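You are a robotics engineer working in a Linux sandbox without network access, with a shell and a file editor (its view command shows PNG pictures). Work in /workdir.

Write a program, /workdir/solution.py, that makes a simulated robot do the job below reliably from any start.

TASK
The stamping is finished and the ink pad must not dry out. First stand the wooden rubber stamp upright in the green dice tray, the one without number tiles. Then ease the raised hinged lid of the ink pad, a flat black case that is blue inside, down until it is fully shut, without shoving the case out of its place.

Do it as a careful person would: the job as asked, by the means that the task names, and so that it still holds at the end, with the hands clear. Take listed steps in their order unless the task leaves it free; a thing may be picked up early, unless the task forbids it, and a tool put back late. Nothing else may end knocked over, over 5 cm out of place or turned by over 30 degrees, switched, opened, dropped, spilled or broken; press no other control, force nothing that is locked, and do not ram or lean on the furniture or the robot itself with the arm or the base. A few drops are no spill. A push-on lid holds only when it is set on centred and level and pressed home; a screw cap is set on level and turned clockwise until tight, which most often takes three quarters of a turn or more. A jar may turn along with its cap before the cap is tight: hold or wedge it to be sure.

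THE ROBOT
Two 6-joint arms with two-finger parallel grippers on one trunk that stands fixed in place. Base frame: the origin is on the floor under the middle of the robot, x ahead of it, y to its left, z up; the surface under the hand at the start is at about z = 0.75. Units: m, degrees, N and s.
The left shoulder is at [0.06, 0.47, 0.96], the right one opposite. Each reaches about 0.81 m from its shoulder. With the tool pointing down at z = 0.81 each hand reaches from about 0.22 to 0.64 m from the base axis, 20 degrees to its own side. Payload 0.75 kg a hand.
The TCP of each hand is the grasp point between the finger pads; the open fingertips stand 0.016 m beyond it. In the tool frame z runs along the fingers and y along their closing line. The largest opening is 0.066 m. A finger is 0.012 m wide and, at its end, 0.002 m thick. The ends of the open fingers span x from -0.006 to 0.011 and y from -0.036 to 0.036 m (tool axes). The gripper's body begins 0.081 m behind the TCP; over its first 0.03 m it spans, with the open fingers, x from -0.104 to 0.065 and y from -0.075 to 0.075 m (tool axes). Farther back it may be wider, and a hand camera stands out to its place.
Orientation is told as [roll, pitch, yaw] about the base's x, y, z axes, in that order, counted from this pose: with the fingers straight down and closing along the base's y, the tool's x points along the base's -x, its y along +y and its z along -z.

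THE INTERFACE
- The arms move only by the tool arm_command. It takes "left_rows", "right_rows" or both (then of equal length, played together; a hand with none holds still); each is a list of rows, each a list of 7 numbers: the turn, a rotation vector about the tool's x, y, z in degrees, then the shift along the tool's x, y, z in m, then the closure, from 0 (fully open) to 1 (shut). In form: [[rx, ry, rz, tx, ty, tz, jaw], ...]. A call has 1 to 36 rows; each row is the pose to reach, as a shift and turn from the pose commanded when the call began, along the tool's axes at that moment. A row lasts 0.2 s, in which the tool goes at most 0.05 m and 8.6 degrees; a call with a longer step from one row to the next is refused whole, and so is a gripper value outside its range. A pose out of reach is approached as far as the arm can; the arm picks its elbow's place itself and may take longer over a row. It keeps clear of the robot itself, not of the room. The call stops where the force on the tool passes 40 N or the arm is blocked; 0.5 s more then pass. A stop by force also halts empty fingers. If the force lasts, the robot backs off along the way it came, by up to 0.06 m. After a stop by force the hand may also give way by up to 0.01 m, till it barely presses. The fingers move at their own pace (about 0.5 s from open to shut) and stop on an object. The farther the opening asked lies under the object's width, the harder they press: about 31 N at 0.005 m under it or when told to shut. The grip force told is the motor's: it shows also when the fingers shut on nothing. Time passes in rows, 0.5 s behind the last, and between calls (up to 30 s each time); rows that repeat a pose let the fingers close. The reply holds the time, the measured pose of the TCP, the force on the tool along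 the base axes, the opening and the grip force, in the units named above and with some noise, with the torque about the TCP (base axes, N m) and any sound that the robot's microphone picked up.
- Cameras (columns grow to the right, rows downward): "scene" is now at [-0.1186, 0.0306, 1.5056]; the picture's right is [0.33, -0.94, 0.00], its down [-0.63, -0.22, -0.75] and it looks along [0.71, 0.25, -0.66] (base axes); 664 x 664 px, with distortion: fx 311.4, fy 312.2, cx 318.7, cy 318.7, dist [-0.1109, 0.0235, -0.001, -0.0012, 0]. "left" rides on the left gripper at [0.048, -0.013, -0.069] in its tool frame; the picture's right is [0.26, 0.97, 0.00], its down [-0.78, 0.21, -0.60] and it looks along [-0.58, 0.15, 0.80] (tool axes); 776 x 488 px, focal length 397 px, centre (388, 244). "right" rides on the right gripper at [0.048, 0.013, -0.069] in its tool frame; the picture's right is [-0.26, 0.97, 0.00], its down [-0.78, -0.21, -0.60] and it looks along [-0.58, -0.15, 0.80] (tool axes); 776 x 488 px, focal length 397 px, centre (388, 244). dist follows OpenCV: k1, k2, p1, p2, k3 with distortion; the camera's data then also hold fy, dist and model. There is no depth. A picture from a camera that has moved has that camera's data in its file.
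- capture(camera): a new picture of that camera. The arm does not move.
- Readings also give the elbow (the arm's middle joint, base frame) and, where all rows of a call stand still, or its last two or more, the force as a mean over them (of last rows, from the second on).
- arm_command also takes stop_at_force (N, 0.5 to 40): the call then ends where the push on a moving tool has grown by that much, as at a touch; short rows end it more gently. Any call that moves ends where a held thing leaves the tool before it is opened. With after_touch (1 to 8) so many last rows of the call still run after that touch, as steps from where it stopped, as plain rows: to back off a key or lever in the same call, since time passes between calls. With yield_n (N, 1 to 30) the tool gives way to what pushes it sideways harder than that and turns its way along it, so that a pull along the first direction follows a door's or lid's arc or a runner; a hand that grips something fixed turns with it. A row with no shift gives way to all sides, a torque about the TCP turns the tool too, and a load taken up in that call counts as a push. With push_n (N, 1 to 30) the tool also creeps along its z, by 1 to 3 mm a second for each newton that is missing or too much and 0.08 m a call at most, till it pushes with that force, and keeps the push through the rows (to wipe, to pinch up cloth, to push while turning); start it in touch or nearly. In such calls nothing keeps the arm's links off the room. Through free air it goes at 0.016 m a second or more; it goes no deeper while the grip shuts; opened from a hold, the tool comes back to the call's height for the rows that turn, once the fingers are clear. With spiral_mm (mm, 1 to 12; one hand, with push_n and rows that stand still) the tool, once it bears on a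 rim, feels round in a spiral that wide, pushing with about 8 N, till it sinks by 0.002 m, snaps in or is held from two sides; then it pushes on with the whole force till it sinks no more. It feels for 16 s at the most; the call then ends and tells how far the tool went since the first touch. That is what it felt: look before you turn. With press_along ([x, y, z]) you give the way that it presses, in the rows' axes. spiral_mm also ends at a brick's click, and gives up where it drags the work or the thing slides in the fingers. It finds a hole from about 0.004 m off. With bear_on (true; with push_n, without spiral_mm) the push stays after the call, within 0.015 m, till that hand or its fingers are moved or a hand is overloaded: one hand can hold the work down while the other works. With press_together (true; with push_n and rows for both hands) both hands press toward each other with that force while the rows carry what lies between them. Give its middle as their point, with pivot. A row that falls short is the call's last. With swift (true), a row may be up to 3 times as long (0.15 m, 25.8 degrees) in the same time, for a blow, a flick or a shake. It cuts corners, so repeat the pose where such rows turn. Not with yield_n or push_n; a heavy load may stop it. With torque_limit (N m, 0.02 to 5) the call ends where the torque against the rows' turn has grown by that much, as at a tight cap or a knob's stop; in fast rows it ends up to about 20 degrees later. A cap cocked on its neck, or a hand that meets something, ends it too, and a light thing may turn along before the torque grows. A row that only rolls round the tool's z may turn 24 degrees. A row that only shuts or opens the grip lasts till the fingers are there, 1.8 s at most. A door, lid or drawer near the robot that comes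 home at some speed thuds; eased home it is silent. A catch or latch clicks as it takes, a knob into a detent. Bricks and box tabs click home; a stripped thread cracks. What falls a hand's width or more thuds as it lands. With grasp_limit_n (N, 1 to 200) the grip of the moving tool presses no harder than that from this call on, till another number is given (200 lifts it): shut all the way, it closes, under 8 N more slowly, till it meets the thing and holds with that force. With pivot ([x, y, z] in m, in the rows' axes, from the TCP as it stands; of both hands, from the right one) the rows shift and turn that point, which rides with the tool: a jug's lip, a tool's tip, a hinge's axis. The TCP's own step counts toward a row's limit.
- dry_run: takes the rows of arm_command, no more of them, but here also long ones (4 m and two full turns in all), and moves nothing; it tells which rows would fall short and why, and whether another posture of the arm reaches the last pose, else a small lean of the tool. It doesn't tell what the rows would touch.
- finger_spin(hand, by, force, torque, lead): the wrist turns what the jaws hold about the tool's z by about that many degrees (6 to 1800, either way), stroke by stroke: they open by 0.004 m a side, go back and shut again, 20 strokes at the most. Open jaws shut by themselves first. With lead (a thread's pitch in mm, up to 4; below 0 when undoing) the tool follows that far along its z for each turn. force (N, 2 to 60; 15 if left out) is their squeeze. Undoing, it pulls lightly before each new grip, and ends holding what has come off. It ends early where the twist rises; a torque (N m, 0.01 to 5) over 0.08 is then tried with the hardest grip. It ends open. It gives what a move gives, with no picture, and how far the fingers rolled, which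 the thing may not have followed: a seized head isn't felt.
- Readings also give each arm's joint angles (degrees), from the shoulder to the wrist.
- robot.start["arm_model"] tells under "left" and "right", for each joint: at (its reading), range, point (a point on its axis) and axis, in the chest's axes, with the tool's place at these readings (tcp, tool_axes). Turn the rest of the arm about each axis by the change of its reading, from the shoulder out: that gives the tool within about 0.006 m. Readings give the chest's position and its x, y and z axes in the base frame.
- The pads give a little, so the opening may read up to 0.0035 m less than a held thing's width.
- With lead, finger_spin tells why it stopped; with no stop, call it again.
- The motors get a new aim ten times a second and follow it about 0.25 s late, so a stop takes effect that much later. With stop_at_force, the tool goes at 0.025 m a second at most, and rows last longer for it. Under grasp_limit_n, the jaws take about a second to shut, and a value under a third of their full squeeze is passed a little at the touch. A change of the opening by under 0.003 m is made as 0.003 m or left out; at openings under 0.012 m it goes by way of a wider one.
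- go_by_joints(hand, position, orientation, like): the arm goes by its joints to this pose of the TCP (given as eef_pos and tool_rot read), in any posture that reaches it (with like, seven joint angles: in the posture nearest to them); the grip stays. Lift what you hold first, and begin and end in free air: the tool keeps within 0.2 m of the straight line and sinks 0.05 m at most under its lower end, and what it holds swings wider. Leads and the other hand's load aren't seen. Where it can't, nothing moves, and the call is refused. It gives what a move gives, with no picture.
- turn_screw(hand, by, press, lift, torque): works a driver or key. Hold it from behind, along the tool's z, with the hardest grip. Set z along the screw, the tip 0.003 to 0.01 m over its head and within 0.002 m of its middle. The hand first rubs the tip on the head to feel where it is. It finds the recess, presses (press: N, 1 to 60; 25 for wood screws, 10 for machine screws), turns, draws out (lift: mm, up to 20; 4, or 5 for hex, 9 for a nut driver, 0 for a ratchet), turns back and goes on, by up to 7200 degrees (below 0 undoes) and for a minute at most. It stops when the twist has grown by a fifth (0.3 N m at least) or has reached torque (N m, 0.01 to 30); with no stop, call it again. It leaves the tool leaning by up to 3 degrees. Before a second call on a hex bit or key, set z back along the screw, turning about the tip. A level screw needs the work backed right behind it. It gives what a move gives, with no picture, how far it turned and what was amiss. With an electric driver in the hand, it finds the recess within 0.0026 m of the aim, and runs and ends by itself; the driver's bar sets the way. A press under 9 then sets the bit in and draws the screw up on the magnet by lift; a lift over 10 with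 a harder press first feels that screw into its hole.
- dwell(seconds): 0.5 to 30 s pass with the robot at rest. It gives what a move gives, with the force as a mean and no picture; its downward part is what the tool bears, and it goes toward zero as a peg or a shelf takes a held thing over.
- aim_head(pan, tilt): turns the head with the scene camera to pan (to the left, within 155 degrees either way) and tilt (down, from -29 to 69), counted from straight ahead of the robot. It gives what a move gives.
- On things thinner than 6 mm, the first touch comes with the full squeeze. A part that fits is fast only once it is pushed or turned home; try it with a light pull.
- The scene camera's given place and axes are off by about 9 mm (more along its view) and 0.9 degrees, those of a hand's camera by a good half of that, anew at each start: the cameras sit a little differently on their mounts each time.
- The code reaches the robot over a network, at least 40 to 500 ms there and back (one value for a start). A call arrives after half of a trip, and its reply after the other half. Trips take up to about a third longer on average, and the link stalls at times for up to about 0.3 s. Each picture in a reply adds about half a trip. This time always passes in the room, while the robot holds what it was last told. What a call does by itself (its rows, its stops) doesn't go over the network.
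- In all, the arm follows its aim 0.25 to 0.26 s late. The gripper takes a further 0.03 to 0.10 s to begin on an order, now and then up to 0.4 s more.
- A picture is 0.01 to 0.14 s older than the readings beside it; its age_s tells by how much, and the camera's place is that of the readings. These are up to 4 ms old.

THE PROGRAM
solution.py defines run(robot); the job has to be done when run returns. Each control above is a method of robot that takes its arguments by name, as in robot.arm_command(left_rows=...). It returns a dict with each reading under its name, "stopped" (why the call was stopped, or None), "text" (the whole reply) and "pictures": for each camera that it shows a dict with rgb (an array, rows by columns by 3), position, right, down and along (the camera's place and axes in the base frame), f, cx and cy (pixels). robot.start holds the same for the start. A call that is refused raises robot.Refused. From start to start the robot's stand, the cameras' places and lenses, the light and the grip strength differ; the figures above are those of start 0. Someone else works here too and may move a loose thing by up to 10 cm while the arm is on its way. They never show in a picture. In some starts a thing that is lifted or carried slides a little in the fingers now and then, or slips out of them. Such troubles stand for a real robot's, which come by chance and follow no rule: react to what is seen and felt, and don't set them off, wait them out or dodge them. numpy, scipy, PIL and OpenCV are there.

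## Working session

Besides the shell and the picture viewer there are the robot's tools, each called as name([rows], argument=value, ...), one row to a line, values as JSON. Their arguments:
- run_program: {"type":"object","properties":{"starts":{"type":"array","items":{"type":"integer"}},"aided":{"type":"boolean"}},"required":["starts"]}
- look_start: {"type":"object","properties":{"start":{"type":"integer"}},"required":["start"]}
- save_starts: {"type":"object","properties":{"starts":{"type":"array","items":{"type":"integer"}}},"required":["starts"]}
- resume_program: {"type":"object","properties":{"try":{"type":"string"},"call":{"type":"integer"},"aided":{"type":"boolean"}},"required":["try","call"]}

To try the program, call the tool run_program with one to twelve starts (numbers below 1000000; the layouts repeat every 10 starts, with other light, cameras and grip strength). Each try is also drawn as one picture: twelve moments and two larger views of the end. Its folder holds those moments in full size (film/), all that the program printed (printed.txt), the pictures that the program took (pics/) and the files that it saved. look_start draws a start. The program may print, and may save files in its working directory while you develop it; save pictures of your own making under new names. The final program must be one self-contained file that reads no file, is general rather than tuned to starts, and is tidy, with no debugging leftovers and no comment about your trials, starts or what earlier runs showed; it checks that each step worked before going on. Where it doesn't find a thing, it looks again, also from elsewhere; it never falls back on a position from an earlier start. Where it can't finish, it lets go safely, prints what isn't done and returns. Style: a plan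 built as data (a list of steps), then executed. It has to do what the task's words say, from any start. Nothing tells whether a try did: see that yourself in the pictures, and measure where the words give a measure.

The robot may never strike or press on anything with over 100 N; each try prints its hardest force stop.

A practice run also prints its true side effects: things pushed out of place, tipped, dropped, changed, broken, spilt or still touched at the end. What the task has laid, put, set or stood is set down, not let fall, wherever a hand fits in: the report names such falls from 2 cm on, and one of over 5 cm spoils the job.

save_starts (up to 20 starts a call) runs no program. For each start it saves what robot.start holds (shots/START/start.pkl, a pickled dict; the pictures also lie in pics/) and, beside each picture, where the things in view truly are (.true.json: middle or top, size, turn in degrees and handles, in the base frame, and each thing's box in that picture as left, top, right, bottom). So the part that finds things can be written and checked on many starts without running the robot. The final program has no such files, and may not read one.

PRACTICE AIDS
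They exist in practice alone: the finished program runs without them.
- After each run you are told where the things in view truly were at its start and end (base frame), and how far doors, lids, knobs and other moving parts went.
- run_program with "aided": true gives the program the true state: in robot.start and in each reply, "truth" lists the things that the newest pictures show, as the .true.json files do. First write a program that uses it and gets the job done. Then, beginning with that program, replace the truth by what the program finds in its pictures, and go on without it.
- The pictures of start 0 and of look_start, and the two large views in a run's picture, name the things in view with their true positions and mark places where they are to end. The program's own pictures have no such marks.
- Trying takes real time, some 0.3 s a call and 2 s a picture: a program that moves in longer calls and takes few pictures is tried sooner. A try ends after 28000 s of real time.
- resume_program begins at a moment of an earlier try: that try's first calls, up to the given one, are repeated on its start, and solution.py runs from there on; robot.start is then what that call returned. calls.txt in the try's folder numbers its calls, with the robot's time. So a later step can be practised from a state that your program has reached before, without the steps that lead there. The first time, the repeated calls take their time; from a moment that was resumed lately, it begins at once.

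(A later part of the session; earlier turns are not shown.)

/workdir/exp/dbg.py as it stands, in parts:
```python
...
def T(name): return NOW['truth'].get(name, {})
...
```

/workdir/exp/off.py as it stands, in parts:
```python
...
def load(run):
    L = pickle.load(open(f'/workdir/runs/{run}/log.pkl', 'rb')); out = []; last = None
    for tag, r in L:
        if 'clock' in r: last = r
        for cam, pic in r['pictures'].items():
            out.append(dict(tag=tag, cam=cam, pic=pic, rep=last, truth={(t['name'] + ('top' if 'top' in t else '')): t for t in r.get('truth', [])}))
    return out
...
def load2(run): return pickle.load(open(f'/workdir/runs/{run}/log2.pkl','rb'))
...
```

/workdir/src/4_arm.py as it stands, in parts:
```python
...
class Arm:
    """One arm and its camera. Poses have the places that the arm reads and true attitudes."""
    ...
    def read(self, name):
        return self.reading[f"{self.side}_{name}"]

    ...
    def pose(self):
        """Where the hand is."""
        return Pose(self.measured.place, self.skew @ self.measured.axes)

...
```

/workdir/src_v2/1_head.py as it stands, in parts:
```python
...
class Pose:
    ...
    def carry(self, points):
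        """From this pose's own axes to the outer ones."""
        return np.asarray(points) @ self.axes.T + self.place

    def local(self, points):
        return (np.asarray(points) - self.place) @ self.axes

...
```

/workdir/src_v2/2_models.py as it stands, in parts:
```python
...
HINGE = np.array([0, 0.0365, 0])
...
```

```bash
cd /workdir && grep -H -E "MOVED|# stamp|Could not|Not done" runs/0{1,2,3}*/printed.txt | cut -c1-200 | head -60; ls runs | wc -l; cat exp/e20.py
```

```text
runs/010_start1/printed.txt:Could not tip the lid onto the lower finger: the lid has not come along with the fingers
runs/011_start24/printed.txt:Could not grip the stamp: the stamp is no longer where it was seen
runs/011_start24/printed.txt:Could not grip the stamp: the stamp is no longer where it was seen
runs/013_start24/printed.txt:Could not grip the stamp: the stamp is no longer where it was seen
runs/015_start29/printed.txt:Could not move the hand clear: -0.0015151515151514694 is not a number from 0 to 1
runs/015_start29/printed.txt:Could not get clear: -0.0015151515151514694 is not a number from 0 to 1
runs/015_start29/printed.txt:Could not move the hand clear: -0.0015151515151514694 is not a number from 0 to 1
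runs/015_start29/printed.txt:Could not get clear: -0.0015151515151514694 is not a number from 0 to 1
runs/015_start29/printed.txt:Could not move the hand clear: -0.0015151515151514694 is not a number from 0 to 1
runs/015_start29/printed.txt:Could not get clear: -0.0015151515151514694 is not a number from 0 to 1
runs/015_start29/printed.txt:Could not move the hand clear: -0.0015151515151514694 is not a number from 0 to 1
runs/015_start29/printed.txt:Could not get clear: -0.0015151515151514694 is not a number from 0 to 1
runs/015_start29/printed.txt:Could not move the hand clear: -0.0015151515151514694 is not a number from 0 to 1
runs/015_start29/printed.txt:Could not get clear: -0.0015151515151514694 is not a number from 0 to 1
runs/015_start29/printed.txt:Could not move the hand clear: -0.0015151515151514694 is not a number from 0 to 1
runs/015_start29/printed.txt:Could not get clear: -0.0015151515151514694 is not a number from 0 to 1
runs/015_start29/printed.txt:Could not move the hand clear: -0.0015151515151514694 is not a number from 0 to 1
runs/015_start29/printed.txt:Could not get clear: -0.0015151515151514694 is not a number from 0 to 1
runs/015_start29/printed.txt:Could not move the hand clear: -0.0015151515151514694 is not a number from 0 to 1
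runs/015_start29/printed.txt:Could not get clear: -0.0015151515151514694 is not a number from 0 to 1
runs/015_start29/printed.txt:Could not move the hand clear: -0.0015151515151514694 is not a number from 0 to 1
runs/015_start29/printed.txt:Could not get clear: -0.0015151515151514694 is not a number from 0 to 1
runs/015_start29/printed.txt:Could not let go safely: -0.0015151515151514694 is not a number from 0 to 1
runs/015_start29/printed.txt:Not done: move the hand clear
runs/016_start23/printed.txt:# MOVED ease the lid down ink pad [0.374, -0.072, 0.756] [0.375, -0.072, 0.763] 5.0
runs/016_start23/printed.txt:# MOVED ease the lid down ink pad [0.375, -0.072, 0.763] [0.375, -0.073, 0.771] 5.0
runs/016_start23/printed.txt:# MOVED ease the lid down ink pad [0.378, -0.068, 0.771] [0.378, -0.067, 0.756] 5.0
runs/016_start27/printed.txt:# MOVED ease the lid down ink pad [0.371, -0.084, 0.756] [0.372, -0.079, 0.756] 3.0
runs/026_start47/printed.txt:Could not stand the stamp in the tray: the stamp has met something above the tray's floor
runs/026_start48/printed.txt:# stamp stand the stamp in the tray [0.371, 0.147, 0.795] 5.0 0
runs/027_start51/printed.txt:Could not measure the ink pad: the ink pad has been moved meanwhile
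runs/027_start51/printed.txt:Could not carry the stamp over the tray: the stamp's knob is not between the fingers
runs/027_start51/printed.txt:# stamp stand the stamp in the tray [0.381, 0.156, 0.795] 10.0 0
runs/027_start51/printed.txt:Could not put a finger on each side of the lid: the ink pad is no longer where it was seen
runs/027_start52/printed.txt:Could not measure the ink pad: the ink pad has been moved meanwhile
runs/027_start52/printed.txt:Could not grip the stamp: the stamp is no longer where it was seen
runs/027_start52/printed.txt:Could not carry the stamp over the tray: the stamp's knob is not between the fingers
runs/027_start53/printed.txt:Could not measure the ink pad: the ink pad has been moved meanwhile
runs/027_start53/printed.txt:Could not carry the stamp over the tray: the stamp's knob is not between the fingers
runs/027_start53/printed.txt:Could not carry the stamp over the tray: the tray is no longer where it was seen
runs/027_start53/printed.txt:Could not put a finger on each side of the lid: the ink pad is no longer where it was seen
runs/027_start54/printed.txt:Could not measure the ink pad: the ink pad has been moved meanwhile
runs/027_start54/printed.txt:Could not carry the stamp over the tray: the stamp's knob is not between the fingers
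runs/027_start54/printed.txt:Could not carry the stamp over the tray: the arm stopped: out of reach
runs/027_start54/printed.txt:Could not get clear: the arm stopped: out of reach
runs/027_start54/printed.txt:Could not put a finger on each side of the lid: the arm stopped: out of reach
runs/027_start54/printed.txt:Could not get clear: the arm stopped: out of reach
runs/027_start54/printed.txt:Could not find the lid: the arm stopped: out of reach
runs/027_start54/printed.txt:Could not get clear: the arm stopped: out of reach
runs/027_start54/printed.txt:Could not find the lid: the arm stopped: out of reach
runs/027_start54/printed.txt:Could not get clear: the arm stopped: out of reach
runs/027_start54/printed.txt:Could not ease the lid down: the arm stopped: stopped in row 25 (right hand): the force on the tool passed its limit at 40 N (the readings are from after the stop); the co
runs/027_start55/printed.txt:Could not measure the ink pad: the ink pad has been moved meanwhile
runs/027_start55/printed.txt:Could not grip the stamp: the stamp is no longer where it was seen
runs/027_start55/printed.txt:Could not carry the stamp over the tray: the stamp's knob is not between the fingers
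runs/027_start55/printed.txt:Could not carry the stamp over the tray: the tray is no longer where it was seen
runs/027_start55/printed.txt:Could not put a finger on each side of the lid: the ink pad is no longer where it was seen
runs/027_start56/printed.txt:Could not measure the ink pad: the ink pad has been moved meanwhile
runs/027_start56/printed.txt:Could not carry the stamp over the tray: the stamp's knob is not between the fingers
runs/027_start56/printed.txt:Could not carry the stamp over the tray: the tray is no longer where it was seen
142

QUIET = True
VARIANTS = {
 'A': [(13, .010, .00025), (9, .0085, .00015), (5.5, .0073, .00006), (1.5, .0065, .00006), (-1, .004, .00006)],
 'B': [(13, .0105, .00025), (9, .0095, .0002), (5.5, .009, .00015), 120, (1.5, .0065, .00006), (-1, .004, .00006)],
 'D': [(13, .010, .00025), (9, .0085, .00015), (5.5, .0073, .00015), (1.5, .0065, .00015), (-1, .004, .00015)],
}
ORDER = 'ABD'; REPEATS = 15
class Landed(Exception): pass
def lower_lid(self):
    arm = self.arm; spy = self.robot; lidnow = lambda: T('ink pad lid')['now']; state = {}
    spy.dry_run = lambda **kw: {'text': ''}
    keep = spy.keep
    def watch(name, kw, rep):
        before = lidnow(); keep(name, kw, rep); LOG.clear()
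        if state.get('on') and 'right_joint angles' in rep:
            q = np.array(rep['right_joint angles']); state['trace'].append((name[0], rep['clock'], lidnow(), q, bool(rep.get('heard')), rep['right_eef_pos']))
            if rep.get('heard'): state['thud'] = (name[0], before)
            if lidnow() < .05: state['on'] = False; state['by'] = name[0]; raise Landed
    spy.keep = watch
    def send(poses):
        for first in range(0, len(poses), ROWS_A_CALL):
            part = poses[first:first + ROWS_A_CALL]; changes = [arm.commanded.inverse @ pose for pose in part]
            rows = np.array([[*turn_vector(c.axes), *c.place, 1 - arm.gap / WIDEST] for c in changes]); arm.commanded = part[-1]
            arm.reading = spy.arm_command(right_rows=rows.tolist())
    arm.send = send
    for gap in (0.022, 0.026, 0.030, 0.034): arm.set_gap(gap)
    aside = arm.read("gripper_width") / 2
    self.track_pad(26); arm.nudge(self.at_lid(22, 0.0135, aside), 0.003); self.track_pad(19, slack=0.001)
    arm.creep(self.at_lid(17, .012, aside).place, .0003)
    res = []; first = int(abs(spy.start['left_eef_pos'][0]) * 1e4)
    for k in range(REPEATS):
        v = ORDER[(k + first) % len(ORDER)]; state.update(on=True, trace=[], thud=None, by=None); y0 = T('ink pad')['centre'][1]; fr = []
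        try:
            for stage in VARIANTS[v]:
                if isinstance(stage, int):
                    fr.append(lidnow())
                    for _ in range(stage // 10): arm.reading = spy.dwell(seconds=10)
                    fr.append(lidnow())
                elif callable(stage): stage(self, aside)
                else:
                    if stage[0] > 8: self.track_pad(stage[0] + 2, slack=0.001)
                    arm.creep(self.at_lid(stage[0], stage[1], aside).place, stage[2])
        except Landed: pass
        state['on'] = False
        dy = T('ink pad')['centre'][1] - y0
        res.append(dict(v=v, thud=state['thud'], by=state['by'], trace=state['trace'], fr=fr, dy=dy)); pickle.dump(res, open('land.pkl', 'wb'))
        if k == REPEATS - 1 or T('ink pad')['centre'][1] - T('dice tray')['centre'][1] > -.175: break
        arm.reading = spy.dwell(seconds=.5)
        self.pad = self.pad.shifted(dy * Y)
        arm.glide(*[self.at_lid(a, d, aside) for a, d in ((4, .008), (10, .009), (16, .011), (23, .013))], speed=.002)
        if lidnow() < 12: print('lost', k, lidnow()); break
        self.track_pad(lidnow(), slack=0.002)
        arm.nudge(self.at_lid(19, .0125, aside), .003); self.track_pad(lidnow(), slack=0.001)
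        arm.creep(self.at_lid(17, .012, aside).place, .0003)
    print(' '.join(r['v'] + ('*' if r['thud'] else '') for r in res))
    arm.glide(arm.pose.shifted(0.008 * -self.pad.axes[:, 1]), speed=0.003)
    arm.glide(arm.pose.shifted(-0.02 * self.pad.axes[:, 1] + 0.03 * Z), speed=0.015, stride=0.02)
    arm.set_gap(WIDEST); self.pad = replace(self.pad, lid=0.0)
Job.lower_lid = lower_lid
```

```bash
cd /workdir && grep -n "" runs/036_start65/calls.txt | sed -n '1,4p;225,250p' | cut -c1-150; cat > solution.py <<'EOF'
def run(robot):
    out=[]
    for k in range(70):
        r=robot.dwell(seconds=.5)
        lid=[t['now'] for t in r['truth'] if t['name']=='ink pad lid'][0]
        out.append('%.1f%s'%(lid,'*THUD*' if r.get('heard') else ''))
        if lid<.05: break
    print(' '.join(out), r['clock'])
EOF
```

```text
1:1 0.1 s dry_run
2:2 3.5 s arm_command
3:3 3.5 s dry_run
4:4 5.7 s arm_command
225:225 285.8 s arm_command
226:226 287.3 s dwell
227:227 288.9 s dwell
228:228 290.4 s dwell
229:229 292.0 s dwell
230:230 293.5 s dwell
231:231 295.1 s dwell
232:232 296.6 s dwell
233:233 298.1 s dwell
234:234 299.7 s dwell
235:235 301.2 s dwell
236:236 302.8 s dwell
237:237 304.3 s dwell
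238:238 305.9 s dwell
239:239 307.4 s dwell
240:240 309.0 s dwell
241:241 310.5 s dwell
242:242 312.1 s dwell
243:243 342.6 s dwell
244:244 373.2 s dwell
245:245 403.7 s dwell
246:246 407.4 s dwell
247:247 407.4 s dry_run
248:248 413.0 s arm_command
249:249 413.0 s dry_run
250:250 418.6 s arm_command
```

resume_program(try="036_start65", call=225, aided=true)

```text
start 65: the program ran to its end; ended at 311 s after 24 calls; force stops 0; side effects: none; picture: runs/037_start65/film.png
truly, at the start (base frame, m): rubber stamp middle [0.32, -0.09, 0.801], turned 0.0 degrees; dice tray top [0.35, 0.12, 0.756], turned -2.0 degrees; ink pad lid middle [0.32, -0.036, 0.792], turned to 111.3 degrees (shut 0.0, open 150.0); dice tray middle [0.35, 0.12, 0.769], turned 0.0 degrees; ink pad middle [0.32, -0.09, 0.756], turned 0.0 degrees; dice tower middle [0.33, -0.56, 0.865], turned -90.0 degrees; blue die middle [0.611, 0.127, 0.759], turned -83.0 degrees; blue die middle [0.612, 0.108, 0.759], turned -86.0 degrees; pen cap middle [0.601, 0.224, 0.756], turned 77.0 degrees; folded card leaf middle [0.601, 0.253, 0.764], turned to 0.6 degrees (shut -50.0, open 120.0); folded card middle [0.608, 0.251, 0.75], turned -104.0 degrees; card box right tab middle [0.674, -0.156, 0.76], turned to 80.0 degrees (shut 90.0, open 95.0); black sketch pen middle [0.609, 0.281, 0.755], turned 77.0 degrees; card box tongue middle [0.694, -0.136, 0.769], turned to -7.0 degrees (shut 0.0, open 95.0); card box flap middle [0.693, -0.135, 0.758], turned to 37.0 degrees (shut 0.0, open 90.0)
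truly, at the end (base frame, m): rubber stamp middle [0.382, 0.129, 0.795], turned 8.0 degrees; dice tray top [0.35, 0.12, 0.756], turned -2.0 degrees; ink pad lid middle [0.32, -0.089, 0.764], turned to 0.0 degrees (shut 0.0, open 150.0); ink pad middle [0.32, -0.089, 0.756], turned 0.0 degrees; dice tray middle [0.35, 0.12, 0.769], turned 0.0 degrees; blue die middle [0.612, 0.108, 0.759], turned -86.0 degrees; card box tongue middle [0.694, -0.136, 0.769], turned to -7.0 degrees (shut 0.0, open 95.0); blue die middle [0.611, 0.127, 0.759], turned -83.0 degrees; card box middle [0.724, -0.177, 0.76], turned -144.0 degrees; pen cap middle [0.601, 0.224, 0.756], turned 77.0 degrees; playing card middle [0.705, 0.117, 0.761], turned -83.0 degrees; playing card middle [0.707, 0.116, 0.771], turned -83.0 degrees; dice tower middle [0.33, -0.56, 0.865], turned -90.0 degrees
truly, parts that move: ink pad lid turns from 0 (shut) to 150 (open) degrees: 111.3 at the start, 0 to 111.3 on the way, 0 at the end; folded card leaf turns from -50 (shut) to 120 (open) degrees: 0.6 at the start, 0.6 to 0.6 on the way, 0.6 at the end; card box right tab turns from 90 (shut) to 95 (open) degrees: 80 at the start, 80 to 80 on the way, 80 at the end; card box tongue turns from 0 (shut) to 95 (open) degrees: -7 at the start, -7 to -7 on the way, -7 at the end; card box flap turns from 0 (shut) to 90 (open) degrees: 37 at the start, 37 to 37 on the way, 37 at the end
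4.1 3.8 3.5 3.3 3.0 2.8 2.6 2.4 2.2 2.0 1.8 1.6 1.5 1.3 1.1 1.0 0.9 0.7 0.6*THUD* 0.5 0.4 0.3 0.1 0.0 311.0
```

```bash
cd /workdir && for s in 73 72 68; do grep -m1 -B1 dwell runs/036_start$s/calls.txt | head -1; done; cat > solution.py <<'EOF'
def run(robot):
    out=[]
    def note(r):
        lid=[t['now'] for t in r['truth'] if t['name']=='ink pad lid'][0]
        out.append('%.1f%s'%(lid,'*THUD*' if r.get('heard') else '')); return lid
    note(robot.arm_command(right_rows=[[0,0,0,0,0,0,1-.0372/.066]]))
    for k in range(90):
        r=robot.dwell(seconds=.5)
        if note(r)<.05: break
    print(' '.join(out), r['clock'])
EOF
```

```text
215 292.2 s arm_command
213 279.3 s arm_command
227 314.7 s arm_command
```

resume_program(try="036_start73", call=215, aided=true)

```text
start 73: the program ran to its end; ended at 396 s after 91 calls; force stops 0; side effects: ink pad lid is still touched; picture: runs/038_start73/film.png
truly, at the start (base frame, m): rubber stamp middle [0.37, -0.09, 0.801], turned 0.0 degrees; dice tray top [0.4, 0.12, 0.756], turned -2.0 degrees; ink pad lid middle [0.37, -0.036, 0.792], turned to 111.3 degrees (shut 0.0, open 150.0); dice tray middle [0.4, 0.12, 0.769], turned 0.0 degrees; dice tower middle [0.38, -0.56, 0.865], turned -90.0 degrees; ink pad middle [0.37, -0.09, 0.756], turned 0.0 degrees; card box right tab middle [0.724, -0.156, 0.76], turned to 80.0 degrees (shut 90.0, open 95.0); card box tongue middle [0.744, -0.136, 0.769], turned to -7.0 degrees (shut 0.0, open 95.0); card box flap middle [0.743, -0.135, 0.758], turned to 37.0 degrees (shut 0.0, open 90.0); card box middle [0.774, -0.177, 0.76], turned -144.0 degrees; blue die middle [0.662, 0.108, 0.759], turned -86.0 degrees; blue die middle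 [0.661, 0.127, 0.759], turned -83.0 degrees; pen cap middle [0.651, 0.224, 0.756], turned 77.0 degrees; coin middle [0.435, -0.672, 0.751], turned -10.0 degrees; folded card leaf middle [0.651, 0.253, 0.764], turned to 0.6 degrees (shut -50.0, open 120.0); folded card middle [0.658, 0.251, 0.75], turned -104.0 degrees
truly, at the end (base frame, m): rubber stamp middle [0.41, 0.12, 0.795], turned 9.0 degrees; dice tray top [0.4, 0.12, 0.756], turned -2.0 degrees; ink pad lid middle [0.37, -0.089, 0.764], turned to 1.0 degrees (shut 0.0, open 150.0); ink pad middle [0.37, -0.088, 0.756], turned 0.0 degrees; dice tray middle [0.4, 0.12, 0.769], turned 0.0 degrees; blue die middle [0.662, 0.108, 0.759], turned -86.0 degrees; card box tongue middle [0.744, -0.136, 0.769], turned to -7.0 degrees (shut 0.0, open 95.0); blue die middle [0.661, 0.127, 0.759], turned -83.0 degrees; card box middle [0.774, -0.177, 0.76], turned -144.0 degrees; pen cap middle [0.651, 0.224, 0.756], turned 77.0 degrees; dice tower middle [0.38, -0.56, 0.865], turned -90.0 degrees; playing card middle [0.757, 0.116, 0.771], turned -83.0 degrees
truly, parts that move: ink pad lid turns from 0 (shut) to 150 (open) degrees: 111.3 at the start, 1 to 111.4 on the way, 1 at the end; card box right tab turns from 90 (shut) to 95 (open) degrees: 80 at the start, 80 to 80 on the way, 80 at the end; card box tongue turns from 0 (shut) to 95 (open) degrees: -7 at the start, -7 to -7 on the way, -7 at the end; card box flap turns from 0 (shut) to 90 (open) degrees: 37 at the start, 37 to 37 on the way, 37 at the end; folded card leaf turns from -50 (shut) to 120 (open) degrees: 0.6 at the start, 0.6 to 0.6 on the way, 0.6 at the end
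1.2 1.2 1.2 1.3 1.3 1.3 1.3 1.3 1.3 1.3 1.3 1.3 1.4 1.4 1.4 1.4 1.4 1.4 1.4 1.4 1.4 1.4 1.4 1.4 1.4 1.4 1.4 1.4 1.4 1.4 1.4 1.4 1.4 1.4 1.4 1.4 1.3 1.3 1.3 1.3 1.3 1.3 1.3 1.3 1.3 1.3 1.3 1.3 1.3 1.3 1.3 1.3 1.3 1.3 1.3 1.3 1.3 1.3 1.2 1.2 1.2 1.2 1.2 1.2 1.2 1.2 1.2 1.2 1.2 1.2 1.2 1.2 1.2 1.2 1.1 1.1 1.1 1.1 1.1 1.1 1.1 1.1 1.1 1.1 1.1 1.1 1.1 1.1 1.1 1.1 1.0 396.2
```

```bash
cd /workdir && tail -1 runs/038_start73/calls.txt; cat > solution.py <<'EOF'
def run(robot):
    out=[]
    def note(r):
        lid=[t['now'] for t in r['truth'] if t['name']=='ink pad lid'][0]
        out.append('%.1f%s'%(lid,'*THUD*' if r.get('heard') else '')); return lid
    note(robot.arm_command(right_rows=[[0,0,0,0,0,0,1-.0372/.066]]))
    for k in range(40):
        r=robot.arm_command(right_rows=[[0,0,0,0,-.46*.000012*i,.89*.000012*i,1-.0372/.066] for i in range(1,26)])
        if note(r)<.05: break
    print(' '.join(out), r['clock'])
EOF
```

```text
306 396.2 s dwell
```

resume_program(try="036_start73", call=215, aided=true)

```text
start 73: the program ran to its end; ended at 305 s after 3 calls; force stops 0; side effects: none; picture: runs/039_start73/film.png
truly, at the start (base frame, m): rubber stamp middle [0.37, -0.09, 0.801], turned 0.0 degrees; dice tray top [0.4, 0.12, 0.756], turned -2.0 degrees; ink pad lid middle [0.37, -0.036, 0.792], turned to 111.3 degrees (shut 0.0, open 150.0); dice tray middle [0.4, 0.12, 0.769], turned 0.0 degrees; dice tower middle [0.38, -0.56, 0.865], turned -90.0 degrees; ink pad middle [0.37, -0.09, 0.756], turned 0.0 degrees; card box right tab middle [0.724, -0.156, 0.76], turned to 80.0 degrees (shut 90.0, open 95.0); card box tongue middle [0.744, -0.136, 0.769], turned to -7.0 degrees (shut 0.0, open 95.0); card box flap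 middle [0.743, -0.135, 0.758], turned to 37.0 degrees (shut 0.0, open 90.0); card box middle [0.774, -0.177, 0.76], turned -144.0 degrees; blue die middle [0.662, 0.108, 0.759], turned -86.0 degrees; blue die middle [0.661, 0.127, 0.759], turned -83.0 degrees; pen cap middle [0.651, 0.224, 0.756], turned 77.0 degrees; coin middle [0.435, -0.672, 0.751], turned -10.0 degrees; folded card leaf middle [0.651, 0.253, 0.764], turned to 0.6 degrees (shut -50.0, open 120.0); folded card middle [0.658, 0.251, 0.75], turned -104.0 degrees
truly, at the end (base frame, m): rubber stamp middle [0.41, 0.12, 0.795], turned 9.0 degrees; dice tray top [0.4, 0.12, 0.756], turned -2.0 degrees; ink pad lid middle [0.37, -0.088, 0.764], turned to -0.0 degrees (shut 0.0, open 150.0); ink pad middle [0.37, -0.087, 0.756], turned 0.0 degrees; dice tray middle [0.4, 0.12, 0.769], turned 0.0 degrees; blue die middle [0.662, 0.108, 0.759], turned -86.0 degrees; card box tongue middle [0.744, -0.136, 0.769], turned to -7.0 degrees (shut 0.0, open 95.0); blue die middle [0.661, 0.127, 0.759], turned -83.0 degrees; card box middle [0.774, -0.177, 0.76], turned -144.0 degrees; pen cap middle [0.651, 0.224, 0.756], turned 77.0 degrees; dice tower middle [0.38, -0.56, 0.865], turned -90.0 degrees; playing card middle [0.757, 0.116, 0.771], turned -83.0 degrees
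truly, parts that move: ink pad lid turns from 0 (shut) to 150 (open) degrees: 111.3 at the start, -0 to 111.3 on the way, -0 at the end; card box right tab turns from 90 (shut) to 95 (open) degrees: 80 at the start, 80 to 80 on the way, 80 at the end; card box tongue turns from 0 (shut) to 95 (open) degrees: -7 at the start, -7 to -7 on the way, -7 at the end; card box flap turns from 0 (shut) to 90 (open) degrees: 37 at the start, 37 to 37 on the way, 37 at the end; folded card leaf turns from -50 (shut) to 120 (open) degrees: 0.6 at the start, 0.6 to 0.6 on the way, 0.6 at the end
1.2 1.0 -0.0 305.2
```

```bash
cd /workdir && cat > solution.py <<'EOF'
import numpy as np
from scipy.spatial.transform import Rotation
def run(robot):
    out=[]
    def note(r):
        lid=[t['now'] for t in r['truth'] if t['name']=='ink pad lid'][0]
        out.append('%.1f%s%s'%(lid,'*THUD*' if r.get('heard') else '',np.round((np.array(r['right_eef_pos'])-robot.start['right_eef_pos'])[1:]*1e3,1))); return lid
    R=Rotation.from_euler('xyz',robot.start['right_tool_rot'],degrees=True).as_matrix()@np.diag([-1.,1,-1])
    for k in range(40):
        d=R.T@np.array([0,.00008,-.00002])*.2
        r=robot.arm_command(right_rows=[[0,0,0,*(d*i),1-.034/.066] for i in range(1,26)])
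        if note(r)<.05: break
    print(' '.join(out), r['clock'])
EOF
```

```text
(no output)
```

resume_program(try="036_start65", call=225, aided=true)

```text
start 65: the program ran to its end; ended at 391 s after 19 calls; force stops 0; side effects: ink pad lid is still touched; picture: runs/040_start65/film.png
truly, at the start (base frame, m): rubber stamp middle [0.32, -0.09, 0.801], turned 0.0 degrees; dice tray top [0.35, 0.12, 0.756], turned -2.0 degrees; ink pad lid middle [0.32, -0.036, 0.792], turned to 111.3 degrees (shut 0.0, open 150.0); dice tray middle [0.35, 0.12, 0.769], turned 0.0 degrees; ink pad middle [0.32, -0.09, 0.756], turned 0.0 degrees; dice tower middle [0.33, -0.56, 0.865], turned -90.0 degrees; blue die middle [0.611, 0.127, 0.759], turned -83.0 degrees; blue die middle [0.612, 0.108, 0.759], turned -86.0 degrees; pen cap middle [0.601, 0.224, 0.756], turned 77.0 degrees; folded card leaf middle [0.601, 0.253, 0.764], turned to 0.6 degrees (shut -50.0, open 120.0); folded card middle [0.608, 0.251, 0.75], turned -104.0 degrees; card box right tab middle [0.674, -0.156, 0.76], turned to 80.0 degrees (shut 90.0, open 95.0); black sketch pen middle [0.609, 0.281, 0.755], turned 77.0 degrees; card box tongue middle [0.694, -0.136, 0.769], turned to -7.0 degrees (shut 0.0, open 95.0); card box flap middle [0.693, -0.135, 0.758], turned to 37.0 degrees (shut 0.0, open 90.0)
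truly, at the end (base frame, m): rubber stamp middle [0.382, 0.129, 0.795], turned 8.0 degrees; dice tray top [0.35, 0.12, 0.756], turned -2.0 degrees; ink pad lid middle [0.321, -0.083, 0.764], turned to 0.0 degrees (shut 0.0, open 150.0); ink pad middle [0.321, -0.083, 0.756], turned 0.0 degrees; dice tray middle [0.35, 0.12, 0.769], turned 0.0 degrees; blue die middle [0.612, 0.108, 0.759], turned -86.0 degrees; card box tongue middle [0.694, -0.136, 0.769], turned to -7.0 degrees (shut 0.0, open 95.0); blue die middle [0.611, 0.127, 0.759], turned -83.0 degrees; card box middle [0.724, -0.177, 0.76], turned -144.0 degrees; playing card middle [0.707, 0.116, 0.771], turned -83.0 degrees
truly, parts that move: ink pad lid turns from 0 (shut) to 150 (open) degrees: 111.3 at the start, 0 to 111.3 on the way, 0 at the end; folded card leaf turns from -50 (shut) to 120 (open) degrees: 0.6 at the start, 0.6 to 0.6 on the way, 0.6 at the end; card box right tab turns from 90 (shut) to 95 (open) degrees: 80 at the start, 80 to 80 on the way, 80 at the end; card box tongue turns from 0 (shut) to 95 (open) degrees: -7 at the start, -7 to -7 on the way, -7 at the end; card box flap turns from 0 (shut) to 90 (open) degrees: 37 at the start, 37 to 37 on the way, 37 at the end
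3.3[-0.5 -0.9] 2.6[-0.7 -1.4] 2.4[-0.5 -1.6] 2.2[-0.4 -2.1] 2.0[-0.3 -2.5] 1.7[ 0.1 -2.6] 1.6[ 0.4 -2.9] 1.5[ 0.8 -3.1] 1.4[ 1.4 -3. ] 1.3[ 1.8 -3.2] 1.2[ 2.1 -3.7] 1.0[ 2.5 -3.9] 1.0[ 3.3 -3.9] 0.8[ 3.4 -4.1] 0.7[ 3.9 -4.2] 0.5[ 4.2 -4.5] 0.4[ 4.4 -4.9] 0.2[ 4.6 -5.2] 0.0[ 5.  -5.4] 391.4
```

```bash
cd /workdir; cat runs/034_*/printed.txt; python3 - <<'EOF'
import pickle,glob
for f in sorted(glob.glob('/workdir/runs/034_*/land.pkl')):
    for r in pickle.load(open(f,'rb')): print(f[14:26],r['v'],r['thud'],r['by'],r['fr'],round(r['dy'],4),[t[2] for t in r['trace']][::3])
EOF
grep -A12 "ease the" runs/034_start100/dbg.txt | cut -c1-200 | head -5; grep "nudge" runs/034_start100/dbg.txt | tail -22 | cut -c1-200
```

```text
# MOVED ease the lid down ink pad [0.371, -0.029, 0.756] [0.371, -0.024, 0.756] 2.0
# MOVED ease the lid down ink pad [0.372, -0.008, 0.756] [0.372, -0.003, 0.756] 4.0
D A B*
The stamp stands in the tray and the ink pad is shut.
# MOVED ease the lid down ink pad [0.321, -0.081, 0.756] [0.322, -0.076, 0.756] 2.0
B D A
The stamp stands in the tray and the ink pad is shut.
# MOVED ease the lid down ink pad [0.37, -0.138, 0.756] [0.371, -0.134, 0.756] 1.0
# MOVED ease the lid down ink pad [0.374, -0.099, 0.756] [0.374, -0.095, 0.756] 3.0
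A B D A
The stamp stands in the tray and the ink pad is shut.
# MOVED ease the lid down ink pad [0.372, -0.081, 0.756] [0.372, -0.076, 0.756] 1.0
# MOVED ease the lid down ink pad [0.374, -0.061, 0.756] [0.375, -0.056, 0.756] 2.0
A B D
The stamp stands in the tray and the ink pad is shut.
034_start100 D None a [] 0.002 [12.3, 10.1, 8.2, 6.0, 2.7, -0.0]
034_start100 A None a [] 0.004 [9.8, 9.3, 8.4, 6.1, 3.6, 2.3, 0.4]
034_start100 B ('d', 4.7) d [4.9] 0.003 [9.8, 7.8, 5.1, 4.9, 4.9, 4.8, 4.9, 4.9, 4.9, 4.9, 4.8, -0.0]
034_start101 B None d [3.7] 0.0 [12.5, 9.6, 7.8, 5.9, 3.7, 1.3, -0.0]
034_start101 D None a [] 0.001 [10.6, 7.9, 6.7, 4.1, 1.7, 0.0]
034_start101 A None a [] 0.004 [9.8, 8.5, 6.8, 5.2, 4.3, 4.2, 2.0]
034_start102 A None a [] 0.0 [12.2, 9.9, 7.8, 5.3, 3.7, 2.7, 1.4, -0.0]
034_start102 B None d [2.2] 0.001 [12.8, 10.6, 7.9, 5.6, 3.8, 1.7, -0.0]
034_start102 D None a [] 0.004 [8.5, 9.0, 6.8, 5.4, 4.5, 2.8, 0.5]
034_start102 A None a [] 0.001 [9.3, 7.7, 6.3, 4.3, 2.6, 1.3, -0.0]
034_start103 A None a [] 0.002 [14.6, 10.7, 8.7, 6.5, 5.2, 3.7, 2.1, 0.7, -0.0]
034_start103 B None d [0.1] 0.005 [12.6, 10.4, 5.8, 3.8, 3.6, 2.5, 0.1]
034_start103 D None a [] 0.002 [11.8, 9.4, 6.7, 6.2, 4.8, 2.5, 0.3]
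== ease the lid down 179.1 [0.362, 0.151, 0.795] 0
  track_pad OK sup 0.93 n 181 off [ 5.1 -0.3 -1.4] rot [0. 0. 1.] skew [ 0.2 -1.9  4.6] lid 27.2 28.5 others [0.93, 0.93, 0.93, 0.93, 0.93]
    nudge 0 190.5 [-0.2 -0.   0.9] [-0.1 -0.3 -0. ] sh 0.31 -1.80 el 0.88 0.29 tip 65.6 18.0 lid 19.2 pad [0.37, -0.04, 0.756] 0.0
  track_pad OK sup 0.93 n 184 off [ 5.   0.  -1.4] rot [0. 0. 1.] skew [ 0.1 -1.9  4.5] lid 18.7 19.2 others [0.93, 0.93, 0.93, 0.93, 0.93]
  track_pad OK sup 0.73 n 143 off [ 5.9  0.3 -1.7] rot [0. 0. 1.] skew [ 0.  -1.8  4.4] lid 11.9 12.9 others [0.73, 0.73, 0.73, 0.73, 0.73]
    nudge 105 154.9 [ 0.3 -0.5  1.1] [ 0.3 -0.3  0. ] sh 0.10 -1.90 el 0.99 0.29 tip 21.2 54.0 lid 86.6 pad [0.37, -0.04, 0.756] 0.0
    nudge 106 157.3 [-0.3 -0.  -0.8] [-0.2  0.1  0. ] sh 0.10 -2.06 el 1.10 0.29 tip 26.0 49.7 lid 81.5 pad [0.37, -0.04, 0.756] 0.0
    nudge 107 159.7 [-0.3 -0.   1. ] [ 0.2 -0.1 -0.3] sh 0.10 -1.80 el 0.90 0.29 tip 30.8 48.4 lid 76.9 pad [0.37, -0.04, 0.756] 0.0
    nudge 108 162.3 [ 0.  -0.4 -0.7] [-0.1  0.2 -0.1] sh 0.10 -1.92 el 0.96 0.29 tip 36.0 43.3 lid 70.6 pad [0.37, -0.04, 0.756] 0.0
    nudge 112 167.1 [ 1.1 -0.3  1.7] [-0.  -0.1  0. ] sh 0.10 -1.81 el 1.07 0.29 tip 36.4 43.5 lid 63.5 pad [0.37, -0.04, 0.756] 0.0
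    nudge 113 171.3 [-0.6 -0.6 -1.1] [0.  0.1 0.1] sh 0.10 -1.85 el 0.95 0.29 tip 42.3 36.6 lid 53.9 pad [0.37, -0.04, 0.756] 0.0
    nudge 114 174.9 [-0.1  0.8  0.3] [ 0.   0.1 -0. ] sh 0.10 -1.92 el 1.07 0.29 tip 46.8 33.4 lid 47.8 pad [0.37, -0.04, 0.756] 0.0
    nudge 115 179.1 [0.4 0.  0.6] [ 0.3 -0.2  0.1] sh 0.10 -1.80 el 0.97 0.29 tip 52.8 28.5 lid 35.7 pad [0.37, -0.04, 0.756] 0.0
    nudge 0 190.5 [-0.2 -0.   0.9] [-0.1 -0.3 -0. ] sh 0.31 -1.80 el 0.88 0.29 tip 65.6 18.0 lid 19.2 pad [0.37, -0.04, 0.756] 0.0
    nudge 0 306.5 [-0.5 -0.4  0.3] [ 0.2 -0.1 -0.1] sh 0.49 -1.80 el 0.88 0.07 tip 73.8 -1.3 lid 0.6 pad [0.37, -0.036, 0.756] 1.0
    nudge 0 311.9 [ 1.5  0.2 -0. ] [ 0.3 -0.4  0. ] sh 0.49 -1.84 el 0.88 0.04 tip 71.8 5.4 lid 4.5 pad [0.371, -0.034, 0.756] 2.0
    nudge 0 316.8 [1.2 0.4 1. ] [ 0.1 -0.3 -0.1] sh 0.49 -1.76 el 0.88 0.08 tip 68.9 12.7 lid 9.4 pad [0.371, -0.032, 0.756] 2.0
    nudge 0 322.0 [ 0.8  0.6 -0.1] [-0.  -0.4 -0.1] sh 0.49 -1.79 el 0.88 0.11 tip 64.6 18.7 lid 13.9 pad [0.371, -0.029, 0.756] 1.0
    nudge 0 326.9 [-1.9 -0.9 -2. ] [-0.3  0.3  0.1] sh 0.38 -1.79 el 0.88 0.02 tip 68.4 12.2 lid 9.8 pad [0.371, -0.024, 0.756] 2.0
    nudge 0 465.8 [ 1.  -0.7 -0.3] [-0.3 -0.1 -0.5] sh 0.41 -1.79 el 0.88 0.01 tip 74.4 -1.9 lid 0.0 pad [0.372, -0.014, 0.756] 3.0
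    nudge 0 471.6 [ 0.2 -0.  -0.6] [-0.1  0.1  0. ] sh 0.41 -1.93 el 0.88 0.10 tip 72.1 4.9 lid 3.8 pad [0.372, -0.012, 0.756] 3.0
    nudge 0 476.8 [-0.2  0.1  0.6] [-0.1 -0.  -0.1] sh 0.41 -1.84 el 0.88 0.10 tip 69.2 12.3 lid 9.1 pad [0.372, -0.01, 0.756] 3.0
    nudge 0 482.1 [ 0.1 -0.6 -0.7] [-0.1 -0.1 -0.1] sh 0.41 -1.84 el 0.88 0.01 tip 65.8 18.1 lid 13.8 pad [0.372, -0.008, 0.756] 3.0
    nudge 0 486.8 [-0.5 -0.6 -0.9] [-0.1  0.3  0.3] sh 0.28 -1.84 el 0.88 0.06 tip 68.1 13.3 lid 9.6 pad [0.372, -0.003, 0.756] 4.0
    nudge 0 743.7 [-0.7  0.6  0.7] [-0.1  0.1 -0.1] sh 0.28 -1.76 el 0.91 0.06 tip 78.2 4.8 lid -0.0 pad [0.376, 0.004, 0.756] 5.0
    nudge 0 746.5 [-0.5  1.1 -0.3] [ 0.4 -0.   0.1] sh 0.28 -1.84 el 0.86 0.06 tip 87.0 19.5 lid -0.0 pad [0.376, 0.004, 0.756] 5.0
    nudge 0 749.2 [ 0.9 -0.2  0.4] [ 0.4  0.1 -0.1] sh 0.28 -1.85 el 0.82 0.06 tip 98.3 35.2 lid -0.0 pad [0.376, 0.004, 0.756] 5.0
```

```bash
cd /workdir && cat > a41.py <<'EOF'
exec(open('exp/off.py').read()); exec(open('src/4_arm.py').read())
for d in sys.argv[1:]:
    L=load2(d); pad=None
    class R: start=L[0][4]
    arm=Arm(R,'right'); out=[]
    for i,(kind,step,name,kw,rep) in enumerate(L):
        if kind=='fit' and 'pad' in name and kw['ok'] and (pad is None or 'shut' not in step): pad=Pose(kw['place'],kw['axes']); arm.skew=kw['skew']
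        if kind=='call' and name=='arm_command' and 'ease' in step:
            arm.reading=rep
            t=pad.local(arm.pose.carry(np.array([.004,0,.019])-Y*arm.read('gripper_width')/2))-HINGE
            lid=[x['now'] for x in rep.get('truth') or [] if x['name']=='ink pad lid']
            if lid and lid[0]<4.5 and (not out or out[-1][0]>.05): out.append((lid[0],-t[1]*1e3,t[2]*1e3,bool(rep.get('heard'))))
    if out:
        print(d,'u0 %.1f w_end %.1f'%(out[0][1],out[-1][2]),' '.join('%.1f/%+d%s'%(l,round((u-out[0][1])*10),'*'*h) for l,u,w,h in out[-14:]))
EOF
python3 a41.py $(cd runs; ls -d 025_* 027_* 029_* 031_*)
```

```text
025_start31 u0 73.0 w_end -3.6 4.4/+0 3.3/+4 3.1/+4 2.8/+5 2.0/+8 1.5/+9 1.3/+9 1.2/+7 1.1/+7 0.9/+6 0.7/+5 -0.0/+9
025_start35 u0 72.7 w_end -0.8 4.0/+0 3.3/+2 2.6/+3 1.9/+6 1.3/+8 0.8/+9 0.4/+13 0.1/+13 -0.0/+12
025_start39 u0 73.1 w_end -0.7 4.2/+0 4.1/-5 3.3/+1 2.7/+2 2.5/-1 1.6/+3 1.1/+6 0.5/+7 -0.0/+10
025_start40 u0 73.6 w_end -3.2 4.3/+0 4.0/+1 3.8/+1 3.9/-3 3.5/-2 3.4/-4 3.0/-5 2.7/-5 2.0/-1 1.3/-1 0.8/+1 0.2/+3 0.1/+2 0.0/+1
025_start41 u0 72.9 w_end -1.6 4.3/+0 3.5/+3 2.8/+6 2.5/+6 2.3/+5 1.5/+8 1.5/+7 1.0/+8 0.7/+11 0.6/+10 -0.0/+10
025_start43 u0 73.5 w_end -2.7 4.3/+0 3.8/+2 3.0/+5 2.3/+7 1.8/+11 1.6/+9 1.4/+7 1.3/+4 1.1/+3 0.3/+9 0.1/+8 0.1/+5 -0.0/+3
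027_start51 u0 73.7 w_end -0.9 4.3/+0 3.8/+3 3.0/+4 2.4/+8 2.1/+9 2.0/+8 1.6/+9 1.4/+8 1.2/+5 0.5/+9 0.4/+7 0.2/+6 0.1/+7 -0.0/+5
027_start52 u0 73.6 w_end -0.9 4.3/+0 4.1/+1 4.0/+0 3.7/+1 3.0/+0 2.1/+4 1.0/+9 0.2/+13 0.1/+10 -0.0/+9
027_start53 u0 74.3 w_end -2.2 3.8/+0 3.3/+3 3.1/-1 3.0/-2 2.5/+0 2.3/-3 1.6/+0 1.5/-1 1.2/+0 1.0/+0 0.9/-2 0.5/+1 -0.0/+3
027_start54 u0 76.2 w_end 3.1 -0.0/+0*
027_start55 u0 74.0 w_end -2.5 4.3/+0 3.8/+1 2.7/+6 2.5/+5 1.9/+8 1.5/+9 1.1/+9 0.9/+9 0.7/+8 0.5/+7 0.4/+4 -0.0/+5
027_start56 u0 73.4 w_end -1.7 4.1/+0 3.6/+1 3.1/+8 2.7/+8 2.3/+6 1.7/+8 1.5/+7 1.4/+5 1.1/+5 0.5/+8 0.2/+9 -0.0/+9
029_start54 u0 73.6 w_end -2.5 4.1/+0 3.5/+2 3.1/+5 2.8/+5 2.4/+5 1.8/+7 1.4/+11 0.8/+13 0.0/+15
029_start58 u0 73.9 w_end -2.4 3.9/+0 3.3/+1 2.8/+5 2.1/+8 1.6/+7 1.5/+6 1.0/+8 0.9/+7 0.7/+6 0.6/+4 0.3/+4 -0.0/+7
029_start64 u0 73.3 w_end -3.6 4.3/+0 3.9/+4 3.6/+4 3.3/+5 3.0/+6 2.7/+7 2.5/+5 2.0/+6 1.5/+5 1.0/+7 0.7/+8 0.1/+9 -0.0/+9Traceback (most recent call last):
  File "/workdir/a41.py", line 3, in <module>
    L=load2(d); pad=None
  File "<string>", line 25, in load2
FileNotFoundError: [Errno 2] No such file or directory: '/workdir/runs/031_start100/log2.pkl'
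```

```bash
cd /workdir && cat > a42.py <<'EOF'
import glob,re,ast,numpy as np
for f in sorted(glob.glob('runs/*/dbg.txt')):
    rows=[]
    for l in open(f):
        m=re.match(r'\s+held (\S+) (\[.*?\]) (\S+) (\S+) (\[.*?\]) (\S+)',l)
        if m: rows.append((float(m[1]),ast.literal_eval(m[2]),float(m[3]),float(m[4]),ast.literal_eval(m[5]),float(m[6])))
    if len(rows)<3: continue
    dz=np.array([r[1][2]-r[4][2] for r in rows])*1e3; w=np.array([r[5] for r in rows])*1e3; t=[r[2] for r in rows]
    print(f[5:-8],'dz %.0f..%.0f'%((dz-dz[0]).min(),(dz-dz[0]).max()),'w %.1f..%.1f'%(w.min(),w.max()),'tilt',max(t),end=' | ')
EOF
python3 a42.py | fold -w 240
```

```text
010_start0 dz -0..1 w 27.6..27.6 tilt 2.0 | 010_start1 dz -0..3 w 27.7..27.8 tilt 3.0 | 011_start11 dz -1..2 w 27.4..28.1 tilt 4.0 | 011_start20 dz 0..1 w 27.6..27.6 tilt 3.0 | 011_start21 dz -1..3 w 27.8..28.1 tilt 3.0 | 011_start22 dz 0..
2 w 27.8..27.8 tilt 3.0 | 011_start23 dz 0..2 w 27.9..27.9 tilt 2.0 | 011_start24 dz -1..0 w 27.9..28.1 tilt 7.0 | 013_start22 dz -0..0 w 27.8..28.1 tilt 9.0 | 013_start24 dz -1..0 w 27.8..27.9 tilt 4.0 | 014_start11 dz -2..2 w 27.8..28.3 t
ilt 8.0 | 014_start20 dz -0..1 w 27.9..27.9 tilt 3.0 | 014_start21 dz 0..3 w 27.8..27.8 tilt 4.0 | 014_start22 dz -0..2 w 28.1..28.4 tilt 3.0 | 014_start23 dz 0..1 w 28.2..28.2 tilt 2.0 | 014_start24 dz -0..1 w 27.7..27.7 tilt 3.0 | 014_sta
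rt25 dz -1..1 w 27.8..28.1 tilt 5.0 | 014_start26 dz 0..2 w 27.9..28.1 tilt 3.0 | 015_start11 dz -0..3 w 27.8..27.8 tilt 3.0 | 015_start20 dz 0..1 w 27.8..27.8 tilt 3.0 | 015_start23 dz 0..2 w 27.6..27.6 tilt 3.0 | 015_start24 dz -1..0 w 27
.7..27.9 tilt 6.0 | 015_start27 dz -1..0 w 27.9..27.9 tilt 2.0 | 015_start28 dz -0..1 w 28.0..28.2 tilt 2.0 | 015_start29 dz 0..2 w 28.3..28.3 tilt 4.0 | 015_start30 dz -0..1 w 27.9..27.9 tilt 3.0 | 016_start23 dz 0..2 w 27.9..28.2 tilt 2.0
 | 016_start27 dz -0..1 w 27.5..27.5 tilt 3.0 | 016_start29 dz 0..3 w 28.0..28.0 tilt 3.0 | 019_start22 dz -1..0 w 27.8..28.1 tilt 7.0 | 019_start23 dz -1..1 w 27.9..28.2 tilt 9.0 | 019_start29 dz -1..2 w 28.0..28.0 tilt 4.0 | 019_start30 d
z 0..1 w 28.1..28.1 tilt 4.0 | 022_start22 dz -1..1 w 28.1..28.1 tilt 8.0 | 022_start23 dz -2..0 w 27.9..28.5 tilt 9.0 | 022_start29 dz 0..2 w 28.0..28.3 tilt 4.0 | 022_start30 dz 0..1 w 27.9..27.9 tilt 3.0 | 023_start31 dz -2..2 w 28.1..28
.6 tilt 10.0 | 023_start32 dz 0..2 w 27.8..27.8 tilt 4.0 | 023_start33 dz 0..2 w 27.8..27.8 tilt 3.0 | 023_start34 dz -1..0 w 27.7..27.7 tilt 4.0 | 023_start35 dz 0..2 w 28.5..28.5 tilt 2.0 | 023_start36 dz 0..2 w 28.1..28.2 tilt 2.0 | 023_
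start37 dz -0..1 w 27.7..27.7 tilt 3.0 | 023_start38 dz -0..1 w 28.5..28.5 tilt 3.0 | 024_start31 dz 0..3 w 27.8..27.8 tilt 4.0 | 024_start34 dz -0..1 w 27.7..27.7 tilt 3.0 | 024_start35 dz 0..1 w 27.7..27.7 tilt 2.0 | 024_start37 dz -0..1 
w 27.6..27.7 tilt 3.0 | 024_start39 dz -0..2 w 27.4..27.7 tilt 2.0 | 024_start40 dz 0..1 w 27.9..28.1 tilt 4.0 | 024_start41 dz -0..3 w 27.6..27.9 tilt 3.0 | 024_start42 dz 0..2 w 27.8..27.8 tilt 3.0 | 024_start43 dz 0..2 w 27.8..27.8 tilt 
3.0 | 024_start44 dz -2..0 w 27.4..28.0 tilt 5.0 | 025_start31 dz 0..3 w 27.8..27.8 tilt 3.0 | 025_start35 dz -0..2 w 27.7..27.7 tilt 3.0 | 025_start39 dz 0..2 w 28.1..28.1 tilt 3.0 | 025_start40 dz -0..1 w 27.9..27.9 tilt 4.0 | 025_start41
 dz -0..3 w 27.9..27.9 tilt 3.0 | 025_start43 dz -1..0 w 27.8..28.1 tilt 6.0 | 026_start45 dz -0..2 w 27.7..27.7 tilt 3.0 | 026_start46 dz 0..3 w 28.5..28.5 tilt 10.0 | 026_start47 dz -1..1 w 27.8..28.1 tilt 4.0 | 026_start48 dz -0..1 w 27.
7..28.0 tilt 2.0 | 026_start49 dz -1..1 w 27.8..27.8 tilt 2.0 | 026_start50 dz -0..1 w 28.3..28.3 tilt 4.0 | 027_start51 dz -89..2 w 0.0..49.9 tilt 13.0 | 027_start52 dz -84..2 w 0.0..50.6 tilt 3.0 | 027_start53 dz -88..0 w 0.0..50.3 tilt 9
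.0 | 027_start54 dz -83..8 w 0.0..50.4 tilt 5.0 | 027_start55 dz -92..3 w 0.0..49.8 tilt 3.0 | 027_start56 dz -89..2 w 0.0..49.7 tilt 3.0 | 029_start54 dz -84..0 w 0.0..49.7 tilt 4.0 | 029_start58 dz -84..0 w 0.0..49.6 tilt 3.0 | 029_start6
4 dz -84..0 w 0.0..50.0 tilt 11.0 | 033_start100 dz -1..0 w 27.8..28.4 tilt 7.0 | 033_start101 dz -0..3 w 27.4..27.4 tilt 4.0 | 033_start102 dz 0..2 w 27.7..27.7 tilt 3.0 | 034_start100 dz -0..1 w 27.5..27.5 tilt 3.0 | 034_start101 dz -0..2
 w 27.4..27.8 tilt 4.0 | 034_start102 dz 0..2 w 27.7..27.7 tilt 3.0 | 034_start103 dz -1..1 w 28.3..28.5 tilt 2.0 | 035_start60 dz 0..1 w 27.7..27.7 tilt 3.0 | 035_start61 dz -0..3 w 27.8..28.1 tilt 4.0 | 035_start62 dz 0..2 w 27.8..27.8 ti
lt 3.0 | 035_start63 dz 0..2 w 28.5..28.5 tilt 3.0 | 035_start65 dz 0..2 w 27.9..27.9 tilt 4.0 | 035_start66 dz 0..1 w 27.9..27.9 tilt 8.0 | 035_start67 dz -0..1 w 27.8..27.8 tilt 3.0 | 035_start68 dz 0..1 w 27.7..27.7 tilt 3.0 | 036_start3
1 dz 0..3 w 27.8..27.8 tilt 4.0 | 036_start65 dz 0..2 w 27.9..27.9 tilt 5.0 | 036_start68 dz 0..1 w 27.9..27.9 tilt 3.0 | 036_start70 dz 0..1 w 27.8..27.8 tilt 2.0 | 036_start71 dz 0..3 w 27.5..27.8 tilt 3.0 | 036_start72 dz -1..1 w 28.1..2
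8.6 tilt 9.0 | 036_start73 dz 0..1 w 28.0..28.1 tilt 3.0 | 036_start74 dz -0..1 w 27.9..28.1 tilt 4.0 | 
```

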